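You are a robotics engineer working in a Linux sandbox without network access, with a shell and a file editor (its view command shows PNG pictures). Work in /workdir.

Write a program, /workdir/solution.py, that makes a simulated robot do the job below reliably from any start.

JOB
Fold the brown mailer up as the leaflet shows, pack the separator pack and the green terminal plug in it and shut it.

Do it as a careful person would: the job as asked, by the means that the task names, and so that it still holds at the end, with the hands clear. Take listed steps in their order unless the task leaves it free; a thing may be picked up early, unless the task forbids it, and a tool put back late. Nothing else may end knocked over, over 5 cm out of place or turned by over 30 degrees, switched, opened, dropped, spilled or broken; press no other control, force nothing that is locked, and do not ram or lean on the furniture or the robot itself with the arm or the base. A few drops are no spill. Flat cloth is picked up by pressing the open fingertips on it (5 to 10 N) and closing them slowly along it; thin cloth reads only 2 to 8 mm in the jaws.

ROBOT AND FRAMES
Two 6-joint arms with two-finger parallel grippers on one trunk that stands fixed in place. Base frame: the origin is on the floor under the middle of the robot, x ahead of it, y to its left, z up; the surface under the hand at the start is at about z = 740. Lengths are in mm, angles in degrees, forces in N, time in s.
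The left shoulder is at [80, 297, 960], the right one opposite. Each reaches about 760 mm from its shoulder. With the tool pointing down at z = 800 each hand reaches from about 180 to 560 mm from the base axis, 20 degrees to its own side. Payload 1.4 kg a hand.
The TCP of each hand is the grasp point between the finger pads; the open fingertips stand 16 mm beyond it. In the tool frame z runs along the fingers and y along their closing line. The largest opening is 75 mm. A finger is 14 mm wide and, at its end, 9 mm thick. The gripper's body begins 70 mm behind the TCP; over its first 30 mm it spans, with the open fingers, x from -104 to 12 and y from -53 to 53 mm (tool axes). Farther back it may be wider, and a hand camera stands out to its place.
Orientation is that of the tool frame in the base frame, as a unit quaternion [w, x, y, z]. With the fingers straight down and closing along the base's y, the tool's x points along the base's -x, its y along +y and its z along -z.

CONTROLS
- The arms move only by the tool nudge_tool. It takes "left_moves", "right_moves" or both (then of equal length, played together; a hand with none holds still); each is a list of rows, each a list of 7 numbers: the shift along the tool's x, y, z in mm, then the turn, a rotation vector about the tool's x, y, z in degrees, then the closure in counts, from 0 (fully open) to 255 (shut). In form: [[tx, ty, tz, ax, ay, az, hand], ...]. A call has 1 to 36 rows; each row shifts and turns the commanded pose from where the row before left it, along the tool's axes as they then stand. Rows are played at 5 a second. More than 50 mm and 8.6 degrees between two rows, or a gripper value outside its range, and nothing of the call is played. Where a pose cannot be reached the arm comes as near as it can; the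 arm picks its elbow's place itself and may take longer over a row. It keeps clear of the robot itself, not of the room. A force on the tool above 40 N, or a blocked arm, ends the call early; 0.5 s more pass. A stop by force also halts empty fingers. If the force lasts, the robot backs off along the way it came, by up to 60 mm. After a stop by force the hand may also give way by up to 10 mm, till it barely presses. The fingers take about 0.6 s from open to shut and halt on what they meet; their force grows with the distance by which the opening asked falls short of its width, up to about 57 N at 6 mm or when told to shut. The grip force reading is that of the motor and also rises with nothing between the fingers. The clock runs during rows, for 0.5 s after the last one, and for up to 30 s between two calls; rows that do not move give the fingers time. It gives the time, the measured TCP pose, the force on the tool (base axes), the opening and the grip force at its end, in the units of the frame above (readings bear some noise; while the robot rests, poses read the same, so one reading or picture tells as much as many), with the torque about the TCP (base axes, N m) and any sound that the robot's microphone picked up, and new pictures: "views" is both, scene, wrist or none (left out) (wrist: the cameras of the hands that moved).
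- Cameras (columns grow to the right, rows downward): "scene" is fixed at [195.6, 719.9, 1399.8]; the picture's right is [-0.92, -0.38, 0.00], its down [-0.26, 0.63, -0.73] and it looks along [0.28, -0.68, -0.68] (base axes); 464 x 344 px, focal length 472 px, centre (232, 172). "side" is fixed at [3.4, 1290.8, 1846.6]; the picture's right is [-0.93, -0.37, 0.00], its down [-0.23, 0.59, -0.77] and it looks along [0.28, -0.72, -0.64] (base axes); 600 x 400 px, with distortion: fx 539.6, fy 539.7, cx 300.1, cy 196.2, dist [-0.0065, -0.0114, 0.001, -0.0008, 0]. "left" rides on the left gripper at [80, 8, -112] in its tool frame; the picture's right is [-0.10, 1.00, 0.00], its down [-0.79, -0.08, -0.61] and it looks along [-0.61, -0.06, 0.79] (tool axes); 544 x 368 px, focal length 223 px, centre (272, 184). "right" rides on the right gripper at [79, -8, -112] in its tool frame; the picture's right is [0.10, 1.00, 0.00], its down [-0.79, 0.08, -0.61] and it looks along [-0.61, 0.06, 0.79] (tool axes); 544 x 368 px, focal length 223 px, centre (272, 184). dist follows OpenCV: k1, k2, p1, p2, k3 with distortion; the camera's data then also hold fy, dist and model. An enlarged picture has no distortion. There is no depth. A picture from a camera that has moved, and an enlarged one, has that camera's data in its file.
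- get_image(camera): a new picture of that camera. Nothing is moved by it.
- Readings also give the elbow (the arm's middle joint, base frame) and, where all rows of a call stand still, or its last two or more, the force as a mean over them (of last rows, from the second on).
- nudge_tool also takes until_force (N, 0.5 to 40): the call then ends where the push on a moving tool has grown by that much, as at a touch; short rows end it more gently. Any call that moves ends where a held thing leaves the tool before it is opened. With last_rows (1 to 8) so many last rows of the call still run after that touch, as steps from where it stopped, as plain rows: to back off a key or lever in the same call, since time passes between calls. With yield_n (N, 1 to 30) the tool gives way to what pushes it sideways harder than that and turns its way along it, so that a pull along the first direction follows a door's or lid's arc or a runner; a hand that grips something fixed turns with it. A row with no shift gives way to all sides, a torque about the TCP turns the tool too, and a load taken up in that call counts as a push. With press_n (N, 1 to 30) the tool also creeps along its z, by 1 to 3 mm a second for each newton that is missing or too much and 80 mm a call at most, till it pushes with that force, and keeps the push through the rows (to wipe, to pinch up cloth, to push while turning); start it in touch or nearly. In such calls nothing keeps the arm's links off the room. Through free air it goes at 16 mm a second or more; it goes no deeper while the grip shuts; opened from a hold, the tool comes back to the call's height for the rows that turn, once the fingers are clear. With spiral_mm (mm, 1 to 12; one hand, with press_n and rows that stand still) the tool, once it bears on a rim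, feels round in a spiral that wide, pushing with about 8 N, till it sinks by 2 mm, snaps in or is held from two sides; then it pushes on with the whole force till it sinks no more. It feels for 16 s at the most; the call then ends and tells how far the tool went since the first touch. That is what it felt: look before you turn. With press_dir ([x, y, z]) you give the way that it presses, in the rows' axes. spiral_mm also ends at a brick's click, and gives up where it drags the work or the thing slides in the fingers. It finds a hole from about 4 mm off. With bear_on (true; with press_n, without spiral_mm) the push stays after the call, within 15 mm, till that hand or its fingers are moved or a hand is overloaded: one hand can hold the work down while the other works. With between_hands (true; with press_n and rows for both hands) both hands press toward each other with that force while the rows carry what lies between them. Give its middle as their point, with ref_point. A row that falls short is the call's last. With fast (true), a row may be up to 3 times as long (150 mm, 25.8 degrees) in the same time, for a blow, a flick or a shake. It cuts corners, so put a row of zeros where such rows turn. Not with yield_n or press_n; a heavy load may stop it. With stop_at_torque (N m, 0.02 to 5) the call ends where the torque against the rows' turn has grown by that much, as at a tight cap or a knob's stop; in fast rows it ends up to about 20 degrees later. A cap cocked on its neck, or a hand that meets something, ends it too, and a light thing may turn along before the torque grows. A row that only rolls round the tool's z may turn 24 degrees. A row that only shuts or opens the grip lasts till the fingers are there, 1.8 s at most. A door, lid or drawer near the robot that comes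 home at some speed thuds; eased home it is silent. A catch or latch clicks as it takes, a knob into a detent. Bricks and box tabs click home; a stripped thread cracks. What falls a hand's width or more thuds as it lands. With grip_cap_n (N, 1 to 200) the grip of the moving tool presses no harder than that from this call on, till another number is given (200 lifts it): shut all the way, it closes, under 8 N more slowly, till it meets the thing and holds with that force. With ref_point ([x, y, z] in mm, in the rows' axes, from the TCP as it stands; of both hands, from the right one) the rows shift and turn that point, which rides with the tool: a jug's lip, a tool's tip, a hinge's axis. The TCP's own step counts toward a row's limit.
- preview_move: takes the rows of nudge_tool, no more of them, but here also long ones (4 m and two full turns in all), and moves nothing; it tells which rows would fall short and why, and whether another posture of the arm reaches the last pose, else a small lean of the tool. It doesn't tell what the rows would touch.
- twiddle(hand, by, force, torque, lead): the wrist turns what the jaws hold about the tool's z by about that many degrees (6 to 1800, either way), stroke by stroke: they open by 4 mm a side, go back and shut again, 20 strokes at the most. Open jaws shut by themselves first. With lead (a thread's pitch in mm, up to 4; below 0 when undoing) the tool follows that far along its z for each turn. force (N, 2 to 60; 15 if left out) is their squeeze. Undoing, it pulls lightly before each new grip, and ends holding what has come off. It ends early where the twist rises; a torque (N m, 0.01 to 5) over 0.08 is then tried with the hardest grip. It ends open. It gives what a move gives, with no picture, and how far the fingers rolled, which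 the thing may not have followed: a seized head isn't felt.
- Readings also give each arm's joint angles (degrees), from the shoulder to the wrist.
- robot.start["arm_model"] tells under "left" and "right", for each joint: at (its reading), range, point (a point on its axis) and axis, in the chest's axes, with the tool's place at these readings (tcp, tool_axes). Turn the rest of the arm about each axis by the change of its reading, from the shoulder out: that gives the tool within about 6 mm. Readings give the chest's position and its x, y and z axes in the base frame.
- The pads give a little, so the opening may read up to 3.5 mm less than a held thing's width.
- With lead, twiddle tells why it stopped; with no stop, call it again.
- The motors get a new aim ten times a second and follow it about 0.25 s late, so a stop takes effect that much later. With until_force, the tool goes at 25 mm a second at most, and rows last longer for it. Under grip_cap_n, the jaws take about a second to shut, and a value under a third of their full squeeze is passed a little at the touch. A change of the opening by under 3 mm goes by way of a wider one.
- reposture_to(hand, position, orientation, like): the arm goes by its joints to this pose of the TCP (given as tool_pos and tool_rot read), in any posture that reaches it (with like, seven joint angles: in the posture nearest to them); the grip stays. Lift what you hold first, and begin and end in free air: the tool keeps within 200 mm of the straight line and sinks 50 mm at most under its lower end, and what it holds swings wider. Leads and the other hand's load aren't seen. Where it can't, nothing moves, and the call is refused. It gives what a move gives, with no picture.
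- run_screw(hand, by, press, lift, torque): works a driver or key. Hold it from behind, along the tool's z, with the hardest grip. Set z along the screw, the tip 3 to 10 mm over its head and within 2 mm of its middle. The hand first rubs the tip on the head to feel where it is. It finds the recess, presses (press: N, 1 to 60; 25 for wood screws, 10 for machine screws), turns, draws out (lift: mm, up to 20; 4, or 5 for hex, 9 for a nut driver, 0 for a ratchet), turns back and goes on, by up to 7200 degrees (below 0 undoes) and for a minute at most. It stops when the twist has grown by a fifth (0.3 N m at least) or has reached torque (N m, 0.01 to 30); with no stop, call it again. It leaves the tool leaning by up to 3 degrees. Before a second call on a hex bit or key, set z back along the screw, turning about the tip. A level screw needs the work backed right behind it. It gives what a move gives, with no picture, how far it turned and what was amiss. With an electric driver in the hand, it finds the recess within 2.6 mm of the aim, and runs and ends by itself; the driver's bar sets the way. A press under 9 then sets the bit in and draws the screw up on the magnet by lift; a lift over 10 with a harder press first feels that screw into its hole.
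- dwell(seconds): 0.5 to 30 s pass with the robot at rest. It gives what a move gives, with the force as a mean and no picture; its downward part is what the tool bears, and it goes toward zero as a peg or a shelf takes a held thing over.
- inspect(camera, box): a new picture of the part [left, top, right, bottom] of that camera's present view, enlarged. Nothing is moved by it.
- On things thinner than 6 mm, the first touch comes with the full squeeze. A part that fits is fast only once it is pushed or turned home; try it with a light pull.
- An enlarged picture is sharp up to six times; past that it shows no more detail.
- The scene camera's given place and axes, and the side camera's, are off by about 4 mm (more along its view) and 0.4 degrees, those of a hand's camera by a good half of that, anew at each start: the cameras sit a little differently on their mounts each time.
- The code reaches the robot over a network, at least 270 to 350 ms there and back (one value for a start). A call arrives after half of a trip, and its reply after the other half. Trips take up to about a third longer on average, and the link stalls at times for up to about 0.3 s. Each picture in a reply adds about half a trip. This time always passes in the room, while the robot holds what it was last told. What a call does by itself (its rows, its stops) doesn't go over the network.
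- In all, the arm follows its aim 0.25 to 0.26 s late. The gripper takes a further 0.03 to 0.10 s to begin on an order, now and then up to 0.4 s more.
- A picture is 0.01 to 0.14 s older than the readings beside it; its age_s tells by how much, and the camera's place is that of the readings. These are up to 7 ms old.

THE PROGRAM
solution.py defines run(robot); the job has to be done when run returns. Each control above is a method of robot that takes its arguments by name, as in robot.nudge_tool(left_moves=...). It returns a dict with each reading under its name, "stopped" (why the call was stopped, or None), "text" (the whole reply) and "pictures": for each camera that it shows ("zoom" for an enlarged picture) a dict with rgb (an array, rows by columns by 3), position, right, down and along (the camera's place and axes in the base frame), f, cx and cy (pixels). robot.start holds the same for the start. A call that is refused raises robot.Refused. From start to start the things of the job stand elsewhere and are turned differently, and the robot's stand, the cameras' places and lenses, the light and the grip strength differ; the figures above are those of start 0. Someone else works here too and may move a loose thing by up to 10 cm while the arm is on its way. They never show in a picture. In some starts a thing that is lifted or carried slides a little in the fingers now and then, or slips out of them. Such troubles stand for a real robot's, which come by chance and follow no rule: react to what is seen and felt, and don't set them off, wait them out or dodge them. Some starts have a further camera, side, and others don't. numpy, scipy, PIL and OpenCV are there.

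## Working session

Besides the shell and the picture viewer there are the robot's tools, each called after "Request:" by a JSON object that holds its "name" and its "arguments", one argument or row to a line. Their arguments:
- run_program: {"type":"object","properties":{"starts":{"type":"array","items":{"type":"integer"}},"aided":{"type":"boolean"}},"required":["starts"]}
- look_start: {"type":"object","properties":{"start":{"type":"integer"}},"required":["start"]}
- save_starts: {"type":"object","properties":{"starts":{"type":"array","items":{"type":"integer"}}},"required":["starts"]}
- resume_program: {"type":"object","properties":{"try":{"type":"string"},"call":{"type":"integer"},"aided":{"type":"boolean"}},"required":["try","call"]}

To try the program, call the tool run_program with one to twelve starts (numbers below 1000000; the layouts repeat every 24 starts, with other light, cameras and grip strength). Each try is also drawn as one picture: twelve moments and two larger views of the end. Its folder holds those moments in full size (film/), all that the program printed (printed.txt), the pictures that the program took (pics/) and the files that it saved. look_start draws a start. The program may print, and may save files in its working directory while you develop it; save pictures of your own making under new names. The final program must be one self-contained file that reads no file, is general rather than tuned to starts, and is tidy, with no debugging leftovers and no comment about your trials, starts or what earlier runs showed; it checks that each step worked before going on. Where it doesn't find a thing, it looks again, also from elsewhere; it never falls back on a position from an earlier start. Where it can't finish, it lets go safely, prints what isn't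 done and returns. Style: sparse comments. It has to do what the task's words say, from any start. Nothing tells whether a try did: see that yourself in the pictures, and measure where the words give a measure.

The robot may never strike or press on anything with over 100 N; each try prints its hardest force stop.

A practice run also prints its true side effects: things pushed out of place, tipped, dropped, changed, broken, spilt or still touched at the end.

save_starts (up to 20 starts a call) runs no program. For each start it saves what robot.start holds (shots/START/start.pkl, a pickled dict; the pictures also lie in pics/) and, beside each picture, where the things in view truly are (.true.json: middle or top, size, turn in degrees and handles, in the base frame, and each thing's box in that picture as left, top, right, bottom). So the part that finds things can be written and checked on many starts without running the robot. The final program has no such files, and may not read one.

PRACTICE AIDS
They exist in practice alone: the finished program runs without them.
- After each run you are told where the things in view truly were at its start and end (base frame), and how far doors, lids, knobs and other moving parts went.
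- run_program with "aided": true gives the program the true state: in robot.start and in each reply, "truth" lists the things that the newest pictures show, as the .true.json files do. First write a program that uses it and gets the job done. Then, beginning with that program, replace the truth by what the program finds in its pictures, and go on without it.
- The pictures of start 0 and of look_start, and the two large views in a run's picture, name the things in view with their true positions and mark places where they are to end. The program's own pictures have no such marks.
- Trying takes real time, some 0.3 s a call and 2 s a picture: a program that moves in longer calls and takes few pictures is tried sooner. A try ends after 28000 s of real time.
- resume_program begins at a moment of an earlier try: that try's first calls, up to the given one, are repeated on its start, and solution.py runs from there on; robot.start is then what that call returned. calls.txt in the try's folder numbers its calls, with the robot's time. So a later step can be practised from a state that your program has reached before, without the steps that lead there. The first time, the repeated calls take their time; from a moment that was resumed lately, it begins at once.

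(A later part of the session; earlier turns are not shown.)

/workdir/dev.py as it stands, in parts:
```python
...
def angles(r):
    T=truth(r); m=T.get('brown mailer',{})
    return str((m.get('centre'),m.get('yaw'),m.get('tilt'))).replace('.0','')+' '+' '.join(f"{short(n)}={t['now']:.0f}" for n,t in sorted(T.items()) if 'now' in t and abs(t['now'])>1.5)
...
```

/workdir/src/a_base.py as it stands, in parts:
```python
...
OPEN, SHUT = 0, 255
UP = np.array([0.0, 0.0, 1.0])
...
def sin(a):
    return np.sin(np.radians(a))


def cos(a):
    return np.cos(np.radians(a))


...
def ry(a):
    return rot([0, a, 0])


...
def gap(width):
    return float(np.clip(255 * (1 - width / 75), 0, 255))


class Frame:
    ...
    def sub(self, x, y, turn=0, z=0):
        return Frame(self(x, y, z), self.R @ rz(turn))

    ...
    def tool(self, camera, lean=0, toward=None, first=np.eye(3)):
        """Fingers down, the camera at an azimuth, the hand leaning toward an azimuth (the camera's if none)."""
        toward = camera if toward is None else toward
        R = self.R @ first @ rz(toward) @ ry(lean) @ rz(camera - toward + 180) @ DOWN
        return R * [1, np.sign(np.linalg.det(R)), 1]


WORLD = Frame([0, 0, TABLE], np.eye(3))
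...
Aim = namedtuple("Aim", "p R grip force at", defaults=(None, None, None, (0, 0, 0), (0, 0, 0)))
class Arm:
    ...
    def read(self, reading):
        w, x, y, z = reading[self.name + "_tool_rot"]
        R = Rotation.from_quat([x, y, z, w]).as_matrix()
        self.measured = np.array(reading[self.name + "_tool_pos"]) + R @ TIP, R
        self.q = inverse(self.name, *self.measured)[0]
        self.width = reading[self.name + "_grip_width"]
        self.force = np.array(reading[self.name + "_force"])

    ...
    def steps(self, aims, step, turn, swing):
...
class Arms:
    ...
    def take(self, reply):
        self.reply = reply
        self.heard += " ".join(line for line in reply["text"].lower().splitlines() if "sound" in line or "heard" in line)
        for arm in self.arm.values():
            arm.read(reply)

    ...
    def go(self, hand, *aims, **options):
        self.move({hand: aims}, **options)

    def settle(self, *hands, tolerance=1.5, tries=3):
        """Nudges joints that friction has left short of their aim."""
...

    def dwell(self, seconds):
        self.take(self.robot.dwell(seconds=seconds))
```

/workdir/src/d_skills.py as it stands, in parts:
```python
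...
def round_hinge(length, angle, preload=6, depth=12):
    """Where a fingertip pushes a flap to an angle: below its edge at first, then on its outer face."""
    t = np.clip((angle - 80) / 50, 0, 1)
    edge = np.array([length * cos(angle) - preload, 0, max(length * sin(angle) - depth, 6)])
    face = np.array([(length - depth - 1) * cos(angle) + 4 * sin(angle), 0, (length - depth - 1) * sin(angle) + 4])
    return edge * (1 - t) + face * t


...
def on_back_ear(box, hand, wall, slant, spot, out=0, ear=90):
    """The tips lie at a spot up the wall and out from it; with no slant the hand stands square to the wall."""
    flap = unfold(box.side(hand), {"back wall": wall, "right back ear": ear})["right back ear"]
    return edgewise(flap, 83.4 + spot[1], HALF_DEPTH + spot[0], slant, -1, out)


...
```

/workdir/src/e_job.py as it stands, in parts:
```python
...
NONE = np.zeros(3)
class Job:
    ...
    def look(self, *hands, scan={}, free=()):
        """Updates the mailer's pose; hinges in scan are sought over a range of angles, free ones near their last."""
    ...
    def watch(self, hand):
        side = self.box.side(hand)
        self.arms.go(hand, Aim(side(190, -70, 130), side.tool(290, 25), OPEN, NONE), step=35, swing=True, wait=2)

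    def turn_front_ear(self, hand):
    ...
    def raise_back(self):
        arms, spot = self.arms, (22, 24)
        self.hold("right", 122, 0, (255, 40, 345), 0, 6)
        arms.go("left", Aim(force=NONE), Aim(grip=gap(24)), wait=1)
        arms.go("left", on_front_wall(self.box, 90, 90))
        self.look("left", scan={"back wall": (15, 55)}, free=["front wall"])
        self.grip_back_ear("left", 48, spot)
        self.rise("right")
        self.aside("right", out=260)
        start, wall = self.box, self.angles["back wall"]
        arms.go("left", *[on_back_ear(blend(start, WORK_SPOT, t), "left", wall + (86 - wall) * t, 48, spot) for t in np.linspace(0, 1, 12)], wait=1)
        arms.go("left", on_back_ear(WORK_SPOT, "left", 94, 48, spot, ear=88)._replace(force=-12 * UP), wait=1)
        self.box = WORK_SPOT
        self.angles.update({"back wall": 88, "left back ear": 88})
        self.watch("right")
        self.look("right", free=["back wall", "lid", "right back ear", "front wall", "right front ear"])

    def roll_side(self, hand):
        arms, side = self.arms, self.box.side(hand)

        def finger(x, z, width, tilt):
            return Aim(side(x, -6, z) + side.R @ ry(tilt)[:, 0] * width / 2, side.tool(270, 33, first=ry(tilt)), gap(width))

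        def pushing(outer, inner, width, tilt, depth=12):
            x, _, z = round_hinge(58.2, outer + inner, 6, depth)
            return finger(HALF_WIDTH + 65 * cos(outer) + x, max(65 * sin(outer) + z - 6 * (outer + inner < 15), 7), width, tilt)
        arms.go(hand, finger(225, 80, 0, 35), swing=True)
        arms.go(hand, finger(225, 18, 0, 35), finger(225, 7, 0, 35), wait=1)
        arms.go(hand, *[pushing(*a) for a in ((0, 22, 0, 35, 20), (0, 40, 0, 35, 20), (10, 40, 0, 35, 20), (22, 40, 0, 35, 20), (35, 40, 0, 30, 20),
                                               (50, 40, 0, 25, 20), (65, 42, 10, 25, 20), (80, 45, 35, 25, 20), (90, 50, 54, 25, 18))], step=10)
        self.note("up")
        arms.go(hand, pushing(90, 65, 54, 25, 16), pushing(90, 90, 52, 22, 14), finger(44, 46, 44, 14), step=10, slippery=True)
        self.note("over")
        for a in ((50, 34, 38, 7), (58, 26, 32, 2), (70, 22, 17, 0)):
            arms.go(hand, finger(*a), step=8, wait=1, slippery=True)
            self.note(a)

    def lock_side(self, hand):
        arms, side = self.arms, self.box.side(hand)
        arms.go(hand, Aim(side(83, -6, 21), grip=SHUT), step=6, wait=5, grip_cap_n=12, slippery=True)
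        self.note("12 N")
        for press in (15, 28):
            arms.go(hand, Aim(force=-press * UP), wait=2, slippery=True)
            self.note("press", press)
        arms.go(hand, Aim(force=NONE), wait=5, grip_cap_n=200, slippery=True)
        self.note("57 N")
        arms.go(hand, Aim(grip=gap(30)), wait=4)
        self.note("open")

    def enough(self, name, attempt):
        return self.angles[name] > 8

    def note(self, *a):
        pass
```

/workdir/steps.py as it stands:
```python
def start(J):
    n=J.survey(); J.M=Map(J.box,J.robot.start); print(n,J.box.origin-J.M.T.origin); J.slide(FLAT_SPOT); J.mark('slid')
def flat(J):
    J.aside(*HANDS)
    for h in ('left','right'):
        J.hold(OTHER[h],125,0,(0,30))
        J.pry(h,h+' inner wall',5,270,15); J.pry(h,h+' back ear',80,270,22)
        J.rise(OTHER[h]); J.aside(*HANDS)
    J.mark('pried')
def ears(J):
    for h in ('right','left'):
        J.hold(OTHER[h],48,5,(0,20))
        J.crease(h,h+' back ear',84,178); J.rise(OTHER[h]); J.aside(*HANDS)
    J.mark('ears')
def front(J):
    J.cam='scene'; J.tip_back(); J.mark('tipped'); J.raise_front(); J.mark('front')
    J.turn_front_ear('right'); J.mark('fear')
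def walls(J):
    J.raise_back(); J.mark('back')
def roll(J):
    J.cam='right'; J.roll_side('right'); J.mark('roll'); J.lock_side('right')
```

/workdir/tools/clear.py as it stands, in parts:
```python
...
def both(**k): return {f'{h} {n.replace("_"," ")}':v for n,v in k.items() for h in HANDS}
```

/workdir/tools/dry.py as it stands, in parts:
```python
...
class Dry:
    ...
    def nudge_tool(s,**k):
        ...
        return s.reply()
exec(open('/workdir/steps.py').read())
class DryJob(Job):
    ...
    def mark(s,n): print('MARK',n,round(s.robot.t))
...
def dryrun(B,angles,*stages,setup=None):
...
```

Request:
{"name": "resume_program", "arguments": {
  "try": "053_start22",
  "call": 492,
  "aided": true
}}

```text
start 22: the program ran to its end; ended at 700 s after 21 calls; force stops 0; side effects: spares box left back ear is still touched; spares box right side is still touched; spares box right roll is still touched; spares box right inner is still touched; picture: runs/062_start22/film.png
truly, at the start (base frame, mm): brown mailer middle [365.0, -53.0, 741.0], turned -98.0 degrees; separator pack middle [488.0, 231.0, 749.0], turned 111.0 degrees; brown mailer inside top [369.0, -54.0, 742.0], turned -98.0 degrees; green terminal plug middle [605.0, -225.0, 749.0], turned -74.0 degrees; brown mailer left front ear middle [298.0, 64.0, 741.0], turned to -0.0 degrees (shut 90.0, open 0.0); brown mailer left wall top middle [385.0, 94.0, 741.0], turned to 0.0 degrees (shut 90.0, open 0.0); brown mailer left outer wall middle [381.0, 62.0, 741.0], turned to -0.0 degrees (shut 90.0, open 0.0); brown mailer left inner wall middle [389.0, 125.0, 741.0], turned to 0.0 degrees (shut 90.0, open 0.0); brown mailer front wall middle [283.0, -42.0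, 741.0], turned to 0.0 degrees (shut 90.0, open 0.0); brown mailer left back ear middle [461.0, 42.0, 741.0], turned to 0.0 degrees (shut 90.0, open 0.0); brown mailer back wall middle [448.0, -64.0, 741.0], turned to -0.0 degrees (shut 90.0, open 0.0); brown mailer left lid wing middle [544.0, 23.0, 741.0], turned to 0.0 degrees (shut 90.0, open 0.0); brown mailer right front ear middle [269.0, -148.0, 741.0], turned to -0.0 degrees (shut 90.0, open 0.0); brown mailer right outer wall middle [349.0, -168.0, 741.0], turned to -0.0 degrees (shut 90.0, open 0.0); brown mailer lid middle [529.0, -76.0, 741.0], turned to -0.0 degrees (shut 90.0, open 0.0); brown mailer right inner wall middle [340.0, -231.0, 741.0], turned to 0.0 degrees (shut 90.0, open 0.0)
truly, at the end (base frame, mm): brown mailer middle [437.0, 15.0, 741.0], turned -88.0 degrees; separator pack middle [492.0, 233.0, 749.0], turned 115.0 degrees; green terminal plug middle [605.0, -226.0, 749.0], turned -73.0 degrees; brown mailer right back ear middle [472.0, -68.0, 771.0], turned to 90.0 degrees (shut 90.0, open 0.0); brown mailer left back ear middle [467.0, 99.0, 771.0], turned to 89.1 degrees (shut 90.0, open 0.0); brown mailer right outer wall middle [440.0, -71.0, 771.0], turned to 90.4 degrees (shut 90.0, open 0.0); brown mailer right inner wall middle [440.0, -66.0, 771.0], turned to 85.0 degrees (shut 90.0, open 0.0); brown mailer right wall top middle [440.0, -68.0, 801.0], turned to 95.4 degrees (shut 90.0, open 0.0); brown mailer left outer wall middle [434.0, 130.0, 742.0], turned to 1.3 degrees (shut 90.0, open 0.0); brown mailer right front ear middle [408.0, -70.0, 770.0], turned to 90.0 degrees (shut 90.0, open 0.0); brown mailer left wall top middle [433.0, 163.0, 742.0], turned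 to 0.6 degrees (shut 90.0, open 0.0); brown mailer left front ear middle [379.0, 120.0, 769.0], turned to -1.1 degrees (shut 90.0, open 0.0); brown mailer left lid wing middle [497.0, 116.0, 854.0], turned to -0.2 degrees (shut 90.0, open 0.0); brown mailer back wall middle [493.0, 16.0, 771.0], turned to 85.9 degrees (shut 90.0, open 0.0); brown mailer right lid wing middle [503.0, -84.0, 854.0], turned to -1.3 degrees (shut 90.0, open 0.0); brown mailer left inner wall middle [432.0, 192.0, 754.0], turned to 21.4 degrees (shut 90.0, open 0.0)
truly, parts that move: brown mailer left front ear turns from 90 (shut) to 0 (open) degrees: -0 at the start, -1.1 to -0 on the way, -1.1 at the end; brown mailer left wall top turns from 90 (shut) to 0 (open) degrees: 0 at the start, 0 to 0.6 on the way, 0.6 at the end; brown mailer left outer wall turns from 90 (shut) to 0 (open) degrees: -0 at the start, -0 to 1.4 on the way, 1.3 at the end; brown mailer left inner wall turns from 90 (shut) to 0 (open) degrees: 0 at the start, 0 to 21.4 on the way, 21.4 at the end; brown mailer front wall turns from 90 (shut) to 0 (open) degrees: 0 at the start, 0 to 87.5 on the way, 87.4 at the end; brown mailer left back ear turns from 90 (shut) to 0 (open) degrees: 0 at the start, 0 to 89.2 on the way, 89.1 at the end; brown mailer back wall turns from 90 (shut) to 0 (open) degrees: -0 at the start, -0 to 91.6 on the way, 85.9 at the end; brown mailer left lid wing turns from 90 (shut) to 0 (open) degrees: 0 at the start, -0.3 to 0 on the way, -0.2 at the end
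   ease tip [68.8 34.4 36.7] roll -0.2 F [ 0.  -0.2  2.9] 39.9 ([436, 10, 741], -88, 0 bw=86.0 fw=87.5 riw=120.5 row=89.1 rwt=17.6
   narrow tip [85.1 42.5 28.4] roll -7.4 F [-1.9 -0.8  3.5] 13.5 ([437, 14, 741], -88, 0 bw=85.9 fw=87.4 riw=128.5 row=90.5 rwt=46.7
   SOUND 505 heard: click, click
   20 tip [85.1 39.2 13.3] roll -7.4 F [-1.1  0.9 15.6] 12.5 ([437, 14, 741], -88, 0 bw=85.9 fw=87.4 riw=90.7 row=89.6 rwt=89.5
   press None tip [85.  39.6  9.1] roll -8.1 F [ 0.1 -8.1 30.3] 12.5 ([437, 14, 741], -88, 0 bw=85.9 fw=87.4 riw=85.1 row=90.4 rwt=95.3
   press None tip [85.2 40.1  9.4] roll -8.0 F [ 1.2 -5.9 32.5] 11.1 ([437, 14, 741], -88, 0 bw=85.9 fw=87.4 riw=85.0 row=90.4 rwt=95.4
   press None tip [84.9 40.2  9.4] roll -7.9 F [ 3.6 -7.3 33.6] 10.2 ([437, 14, 741], -88, 0 bw=85.9 fw=87.4 riw=85.0 row=90.4 rwt=95.4
```

```bash
cd /workdir
python3 - <<'E'
p='src/e_job.py'; s=open(p).read()
a=s.index("    def roll_side("); b=s.index("    def enough(")
s=s[:a]+'''    def roll_side(self, hand):
        """Lifts the side with one finger, then straddles it: the inner finger rolls the inner wall down."""
        arms, side = self.arms, self.box.side(hand)

        def finger(x, z, width, tilt, lean=45):
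            return Aim(side(x, lean - 17, z) + side.R @ ry(tilt)[:, 0] * width / 2, side.tool(270, lean, first=ry(tilt)), gap(width))

        def pushing(outer, inner, width, tilt, depth):
            x, _, z = round_hinge(58.2, outer + inner, 6, depth)
            return finger(HALF_WIDTH + 65 * cos(outer) + x, max(65 * sin(outer) + z, 7), width, tilt)
        arms.go(hand, finger(225, 80, 0, 35), swing=True)
        arms.go(hand, finger(225, 18, 0, 35), finger(225, 7, 0, 35), wait=1)
        arms.go(hand, *[pushing(*a) for a in ((0, 22, 0, 35, 20), (0, 40, 0, 35, 20), (10, 40, 0, 35, 20), (22, 40, 0, 35, 20), (35, 40, 0, 30, 20),
                                               (50, 40, 0, 25, 20), (65, 42, 10, 25, 20), (80, 45, 35, 25, 20), (90, 50, 54, 25, 18))], step=10)
        self.note("up")
        arms.go(hand, pushing(90, 65, 54, 25, 16), pushing(90, 90, 52, 22, 14), finger(44, 48, 44, 14, 50), finger(47, 37, 41, 4, 55),
                finger(48, 33, 40, 0, 57), step=10, wait=1, slippery=True)
        self.note("over")
        arms.settle(hand, tries=2)
        arms.go(hand, finger(59.5, 30, 30, -4, 57), finger(72.5, 27, 20, -9, 57), finger(80, 24, 13, -9, 57), step=8, wait=3, slippery=True)
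        self.note("narrow")
        low = finger(81, 16, 13, -9, 57)
        arms.heard = ""
        arms.go(hand, low, low._replace(force=-20 * UP, at=low.R @ [10, 0, -88]), step=4, wait=3, slippery=True)
        self.note("pressed")
        if "click" not in arms.heard:
            arms.press(hand, 28)
            self.note("harder")
        arms.go(hand, finger(80, 26, 13, -9, 57)._replace(force=NONE), finger(72, 32, 24, -4, 55), step=8, wait=2, slippery=True)
        self.angles.update({f"{hand} {name}": 90 for name in ("outer wall", "wall top", "inner wall", "front ear", "back ear")})

    def straddle(self, hand, z, width, lean=45):
        side = self.box.side(hand)
        return Aim(side(83.3, lean - 25, z), side.tool(270, lean), gap(width), NONE, NONE)

    def clamp_side(self, hand):
        self.arms.go(hand, self.straddle(hand, 30, 24), wait=1)
        self.arms.go(hand, Aim(grip=SHUT), wait=3)
        self.arms.go(hand, Aim(force=-13 * UP), wait=1)

    def leave_back_ear(self):
        self.arms.go("left", Aim(force=NONE), Aim(grip=gap(24)), wait=1)
        self.arms.go("left", on_back_ear(self.box, "left", 88, 40, (22, 24), 85))
        self.watch("left")
        self.look("left", free=["back wall", "lid", "left back ear", "front wall"])

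'''+s[b:]
s=s.replace('''"left", 94, 48, spot, ear=88)''','''"left", 88, 48, spot, ear=88)''')
open(p,'w').write(s)
p='src/a_base.py'; s=open(p).read()
s=s.replace('''    def dwell(self, seconds):''','''    def press(self, hand, force):
        rows = [[0, 0, 0, 0, 0, 0, int(self[hand].aim.grip)]] * 8
        self.take(self.robot.nudge_tool(**{hand + "_moves": rows}, press_n=force, press_dir=(-UP @ self[hand].measured[1]).tolist()))

    def dwell(self, seconds):''')
open(p,'w').write(s)
E
cat >> steps.py <<'E'
def roll(J):
    J.cam='right'; J.roll_side('right'); J.clamp_side('right'); J.mark('locked')
def second(J):
    J.cam='left'; J.leave_back_ear(); J.turn_front_ear('left'); J.mark('lfear'); J.roll_side('left'); J.mark('box')
E
python3 - <<'E'
s=open('/workdir/steps.py').read()
s=s.replace("""def roll(J):
    J.cam='right'; J.roll_side('right'); J.mark('roll'); J.lock_side('right')
""","",1); open('/workdir/steps.py','w').write(s)
E
cat > /tmp/t.py <<'E'
exec(open('/workdir/tools/dry.py').read())
def setup(J): J.arms.go('left',on_back_ear(J.box,'left',88,48,(22,24),ear=88)._replace(force=-12*UP,grip=255),swing=True)
dryrun(WORLD.sub(428,5,-90),{**both(back_ear=90,inner_wall=22),'back wall':88,'front wall':87,'right front ear':88},roll,second,setup=setup)
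E
time python3 /tmp/t.py
```

```text
DRY ['roll:21', 'roll_side:243']  {'r:f1--rfe': 3, 'r:f1--rbe': 3}
DRY ['roll_side:246', 'settle:330']  {'r:f1--rfe': 3, 'r:f1--rbe': 3}
DRY ['roll:21', 'roll_side:247']  {'r:body-fw': 1, 'r:body-rfe': 1}
DRY ['roll:21', 'roll_side:251']  {'r:body-fw': 1, 'r:body-rfe': 0}
DRY ['roll:21', 'clamp_side:265']  {'r:f1--rwt': 0}
DRY ['roll:21', 'clamp_side:266']  {'r:f1--rfe': 0}
MARK locked 40
DRY ['second:23', 'leave_back_ear:269']  {'r:f1--rfe': 0, 'l:body-llw': 3}
DRY ['second:23', 'leave_back_ear:270']  {'r:f1--rfe': 0}
DRY ['second:23', 'turn_front_ear:206']  {'r:f1--rfe': 0, 'l:body-llw': 0, 'l:f1+-lfe': 0}
DRY ['second:23', 'turn_front_ear:208']  {'l:f2+-lfe': 2, 'l:body-llw': 0, 'r:f1--rfe': 0}
MARK lfear 65
DRY ['second:23', 'roll_side:238']  {'r:f1--rfe': 0}
DRY ['second:23', 'roll_side:243']  {'r:f1--rfe': 0, 'l:f1+-lbe': 3}
DRY ['roll_side:246', 'settle:330']  {'r:f1--rfe': 0}
DRY ['roll_side:246', 'settle:330']  {'l:f1+-lbe': 3, 'r:f1--rfe': 0}
DRY ['second:23', 'roll_side:247']  {'r:f1--rfe': 0, 'l:body-fw': 1, 'l:f1--lfe': 0}
DRY ['second:23', 'roll_side:251']  {'l:body-fw': 1, 'l:body-lfe': 1, 'l:f1--lbe': 0, 'r:f1--rfe': 0}
DRY ['roll_side:254', 'press:334']  {'l:body-fw': 1, 'l:body-lfe': 1, 'r:f1--rfe': 0}
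MARK box 93
real	0m42.618s
user	0m42.244s
sys	0m0.428s
```

```bash
cd /workdir; ls; wc -l src/*.py steps.py dev.py tools/*; cat solution.py; cat steps.py; cat dev.py
```

```text
__pycache__
cal22.pkl
cal22_left.pkl
cal22_right.pkl
dev.py
hand.py
lib.py
pics
runs
shots
solution.py
src
start0
steps.py
tools
view
  337 src/a_base.py
   46 src/b_box.py
  267 src/c_vision.py
   69 src/c_wpush.py
   58 src/d_skills.py
  278 src/e_job.py
   23 steps.py
  118 dev.py
   25 tools/armchk.py
   11 tools/bar.py
   53 tools/calib0.py
   34 tools/calib1.py
   39 tools/clear.py
   81 tools/dry.py
   29 tools/geo.py
    3 tools/last.sh
   12 tools/marg.py
   10 tools/mont.py
   24 tools/opt.py
   24 tools/ov.py
   13 tools/reach.py
   12 tools/sheet.py
   14 tools/stiff.py
   17 tools/top.py
 1597 total
exec(open('/workdir/dev.py').read())
def lock(J,hand='right'):
    arms, side = J.arms, J.box.side(hand)
    def at(z,v=41,lean=57,w=8,press=0,t=0): 
        R=side.tool(270,lean,first=ry(t)); return Aim(side(87.5-w/2-(61-z)*sin(t),v,z), R, gap(w), -press*UP, R@[10,0,-88])
    def note(*a):
        r=J.robot.get_image(camera='right'); B=J.M(r); p,R=arms[hand].pose(); print('  ',*a,'tip',B.local(p),'roll %.1f'%np.degrees(R[2,1]),'F',arms[hand].force@side.R,arms[hand].width,angles(r)[:23],*[f"{short(n)}={t['now']}" for n,t in sorted(truth(r).items()) if n in('right wall top','right inner wall','back wall','front wall','right outer wall')])
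    arms.go(hand, at(26,-4,36,40), at(38,16,45,40), at(38,w=40), step=6, turn=3, wait=2, slippery=True)
    arms.go('left', on_back_ear(WORK_SPOT,'left',87,48,(22,24),ear=88)._replace(force=-8*UP), wait=2); note('ease')
    J.box=J.M(J.robot.last); side=J.box.side(hand)
    arms.go(hand, at(33,w=40), wait=1); arms.settle(hand)
    arms.go(hand, at(30,w=30,t=-4), at(28,w=20,t=-9),at(25,w=13,t=-9), wait=4, slippery=True); note('narrow')
    arms.go(hand, at(18,w=13,t=-9), at(17,w=13,t=-9,press=20), step=4, wait=2, slippery=True); note(20)
    row=lambda w:[0,0,0,0,0,0,round(gap(w))]
    for w,cap in ((13,20),(0,8),(0,20)):
        arms.take(J.robot.nudge_tool(right_moves=[row(w)]*8,press_n=28,press_dir=list(map(float,-UP@arms[hand].measured[1])),grip_cap_n=cap)); note('press',arms.reply['stopped'])
    J.robot.inspect(camera='scene',box=[200,170,330,280])
def run(robot):
    J=devjob(robot); J.restore('053_start22','roll'); J.cam='right'
    guard(J,lock)
def start(J):
    n=J.survey(); J.M=Map(J.box,J.robot.start); print(n,J.box.origin-J.M.T.origin); J.slide(FLAT_SPOT); J.mark('slid')
def flat(J):
    J.aside(*HANDS)
    for h in ('left','right'):
        J.hold(OTHER[h],125,0,(0,30))
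        J.pry(h,h+' inner wall',5,270,15); J.pry(h,h+' back ear',80,270,22)
        J.rise(OTHER[h]); J.aside(*HANDS)
    J.mark('pried')
def ears(J):
    for h in ('right','left'):
        J.hold(OTHER[h],48,5,(0,20))
        J.crease(h,h+' back ear',84,178); J.rise(OTHER[h]); J.aside(*HANDS)
    J.mark('ears')
def front(J):
    J.cam='scene'; J.tip_back(); J.mark('tipped'); J.raise_front(); J.mark('front')
    J.turn_front_ear('right'); J.mark('fear')
def walls(J):
    J.raise_back(); J.mark('back')
def roll(J):
    J.cam='right'; J.roll_side('right'); J.clamp_side('right'); J.mark('locked')
def second(J):
    J.cam='left'; J.leave_back_ear(); J.turn_front_ear('left'); J.mark('lfear'); J.roll_side('left'); J.mark('box')
import sys,pickle,glob,numpy as np
np.set_printoptions(precision=1,suppress=True,linewidth=220)
G={}
for f in sorted(glob.glob('/workdir/src/*.py')): exec(compile(open(f).read(),f,'exec'),globals())
def truth(r): return {t['name'].replace('brown mailer ',''):t for t in r.get('truth',[])}
def short(n): return ''.join(w[0] for w in n.split())
def angles(r):
    T=truth(r); m=T.get('brown mailer',{})
    return str((m.get('centre'),m.get('yaw'),m.get('tilt'))).replace('.0','')+' '+' '.join(f"{short(n)}={t['now']:.0f}" for n,t in sorted(T.items()) if 'now' in t and abs(t['now'])>1.5)
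def tframe(r): m=truth(r)['brown mailer']; return Frame([*m['centre'][:2],740],rz(m['yaw']))
def oldcal(A):
    for h in HANDS:
        x=pickle.load(open(f'/workdir/cal22_{h}.pkl','rb')); e=np.array([x[:6],x[12:18],x[24:30]]); e[0,0]-=e[2,0]*np.radians(20); A[h].recalibrate(e,x[6:12])
def sync(A,h,up=0):
    p,R=A[h].measured; p=p+[0,0,up]; q=Rotation.from_matrix(R).as_quat()
    A.take(A.robot.reposture_to(hand=h,position=list(map(float,p-R@TIP)),orientation=list(map(float,np.roll(q,1))),like=list(A.reply[h+'_joint angles'])))
    A[h].resync(); A[h].command=(p,R)
def show(A,h,F,tag=''):
    p,R=A[h].pose(); a=A[h].aim
    print(tag,h[0],'p',F.local(p),'e',(p-a.p)@F.R,'dR',unrot(R@a.R.T)@F.R,'F',A[h].force@F.R,'w',A[h].width,angles(A.reply))
def proj(pic,P):
    d=np.asarray(P,float)-pic['position']; z=d@pic['along']
    return np.stack([d@pic['right']/z*pic['f']+pic['cx'],d@pic['down']/z*pic['f']+pic['cy']],-1)
def zoom(A,P,r,cam='scene',tag='',start=22):
    pic=pickle.load(open(f'/workdir/shots/{start}/start.pkl','rb'))['pictures'][cam]
    c=proj(pic,P); k=r*pic['f']/((np.array(P)-pic['position'])@pic['along']); H,W=pic['rgb'].shape[:2]
    kx=k*W/H; x=np.clip(c[0],kx,W-kx); y=np.clip(c[1],k,H-k)
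    r=A.robot.inspect(camera=cam,box=[int(max(0,x-kx)),int(max(0,y-k)),int(min(W,x+kx)),int(min(H,y+k))])
    print('  Z',tag,angles(r)); return r
class Counting:
    def __init__(s,r): s._r=r; s.n=0; s.t=0; s.last={}; s.start=r.start; s.Refused=r.Refused
    def __getattr__(s,k):
        f=getattr(s._r,k)
        def g(**a): s.n+=1; return f(**a)
        return g
def heights(r): return ' '.join(f"{short(n)}:{t['handles'][0][2]-741:.0f}" for n,t in sorted(truth(r).items()) if 'handles' in t)
def begin(robot,ups=(0,0)):
    robot=Counting(robot); A=Arms(robot); oldcal(A)
    for h,u in zip(HANDS,ups): sync(A,h,u)
    return robot,A
def see(A,cam='scene'):
    r=A.robot.get_image(camera=cam); return r
class Map:
    def __init__(s,B,r): s.T=tframe(r); s.B=B
    def __call__(s,r):
        F=tframe(r); return Frame(s.B(*s.T.local(F.origin)),s.B.R@s.T.R.T@F.R)
import os,time
class Logging(Counting):
    def __getattr__(s,k):
        f=getattr(s._r,k)
        def g(**a):
            s.n+=1; r=f(**a)
            if 'truth' in r: s.last=r
            if 'time_s' in r: s.t=r['time_s']
            for l in r.get('text','').splitlines():
                if any(w in l.lower() for w in ('sound','heard','click','thud')): print('   SOUND',s.n,l[:100])
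            return r
        return g
def est(J): return ' '.join(f"{short(n)}={a:.0f}" for n,a in sorted(J.angles.items()) if abs(a)>1.5)
class Dev(Job):
    M=None; saved=0
    def views(s,*hands):
        V=[]; s.raw=[]; s.T={}
        for h in hands:
            r=s.robot.get_image(camera=h); V.append(View(r['pictures'][h],s.arms[h])); s.T.update(truth(r))
            s.raw.append((r['pictures'][h],V[-1].camera.origin,V[-1].camera.R))
        return V
    def look(s,*hands,**k):
        before=(s.box.origin,s.box.R,dict(s.angles)); out=Job.look(s,*hands,**k); r={'truth':list(s.T.values())}; e=''
        if s.M and 'brown mailer' in s.T: F=s.M(r); e=f"err{F.local(s.box.origin)[:2]} {wrap(azimuth(s.box.R[:,0])-azimuth(F.R[:,0])):.1f}"
        s.saved+=1; pickle.dump((s.raw,before,k,(s.box.origin,s.box.R,dict(s.angles)),s.T),open(f'look{s.saved:03d}.pkl','wb'))
        print(f'L{s.saved}',''.join(h[0] for h in hands),out and f'{out[0]} {out[1]:.2f}',e,'|',' '.join(f"{short(n)}={s.angles.get(n,0):.0f}" for n in [*k.get('scan',()),*k.get('free',())]),'|',angles(r)); return out
    def find_flat(s,*hands):
        b=s.box; out=Job.find_flat(s,*hands); r={'truth':list(s.T.values())}; e=''
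        if s.M and 'brown mailer' in s.T: F=s.M(r); e=f"err{F.local(s.box.origin)[:2]} {wrap(azimuth(s.box.R[:,0])-azimuth(F.R[:,0])):.1f}"
        print('F',out[0],f'{out[1]:.2f}',e,'pred',s.box.local(b.origin)[:2],f'{azimuth(b.R[:,0]@s.box.R):.0f}','at',s.box.origin[:2],f'{azimuth(s.box.R[:,0]):.0f}'); return out
    cam=None
    def note(s,*a):
        if s.cam: s.robot.get_image(camera=s.cam)
        print('  ',*a,angles(s.robot.last),'w',*[round(s.arms[h].width,1) for h in HANDS],*([f"e{h[0]}{(s.arms[h].pose()[0]-s.arms[h].aim.p)@s.box.R} F{s.arms[h].force@s.box.R}" for h in HANDS if s.arms[h].aim.p[2]<TABLE+100] if s.cam else []))
    def mark(s,name):
        st={k:v for k,v in s.__dict__.items() if k not in('robot','arms','raw','T')}
        pickle.dump((plain(st),plain({h:s.arms[h].__dict__ for h in HANDS}),s.robot.n),open(f'mark_{name}.pkl','wb')); print('MARK',name,'call',s.robot.n,'t',getattr(s.robot,'t',0))
    def restore(s,run,name):
        st,arms,n=pickle.load(open(f'/workdir/runs/{run}/mark_{name}.pkl','rb')); s.__dict__.update(unplain(st)); s.robot.n=n
        for h in HANDS:
            s.arms[h].__dict__.update(unplain(arms[h]))
            if h+'_tool_pos' in s.robot.start: s.arms[h].read(s.robot.start)
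def plain(x):
    if isinstance(x,Frame): return ('F!',x.origin,x.R)
    if isinstance(x,Aim): return ('A!',tuple(x))
    if isinstance(x,Map): return ('M!',plain(x.T),plain(x.B))
    if isinstance(x,dict): return {k:plain(v) for k,v in x.items()}
    return x
def unplain(x):
    if isinstance(x,dict): return {k:unplain(v) for k,v in x.items()}
    if isinstance(x,tuple) and len(x) and isinstance(x[0],str):
        if x[0]=='F!': return Frame(*x[1:])
        if x[0]=='A!': return Aim(*x[1])
        if x[0]=='M!': m=Map.__new__(Map); m.T,m.B=unplain(x[1]),unplain(x[2]); return m
    return x
def devjob(robot):
    J=Dev(Logging(robot)); J.robot.last=robot.start; return J

def guard(J,*stages):
    import traceback
    try:
        for f in stages: f(J)
    except (Trouble,J.robot.Refused) as e:
        print('TROUBLE',str(e)[:300],[f'{f.name}:{f.lineno}' for f in traceback.extract_tb(e.__traceback__)[1:] if f.name not in('play','move','go','g')],'call',J.robot.n,angles(J.robot.last))
    except Exception as e:
        print('BUG',repr(e)[:300],[f'{f.name}:{f.lineno}' for f in traceback.extract_tb(e.__traceback__)[1:]])
exec(open('/workdir/steps.py').read())
def retruth(J):
    "after a resume: take the state from the truth"
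    r=J.robot.get_image(camera='scene'); T=truth(r)
    for h in HANDS: T.update(truth(J.robot.get_image(camera=h)))
    r={'truth':list(T.values())}; J.box=J.M(r); J.angles.update({n:t['now'] for n,t in T.items() if 'now' in t}); print('START',angles(r))
```

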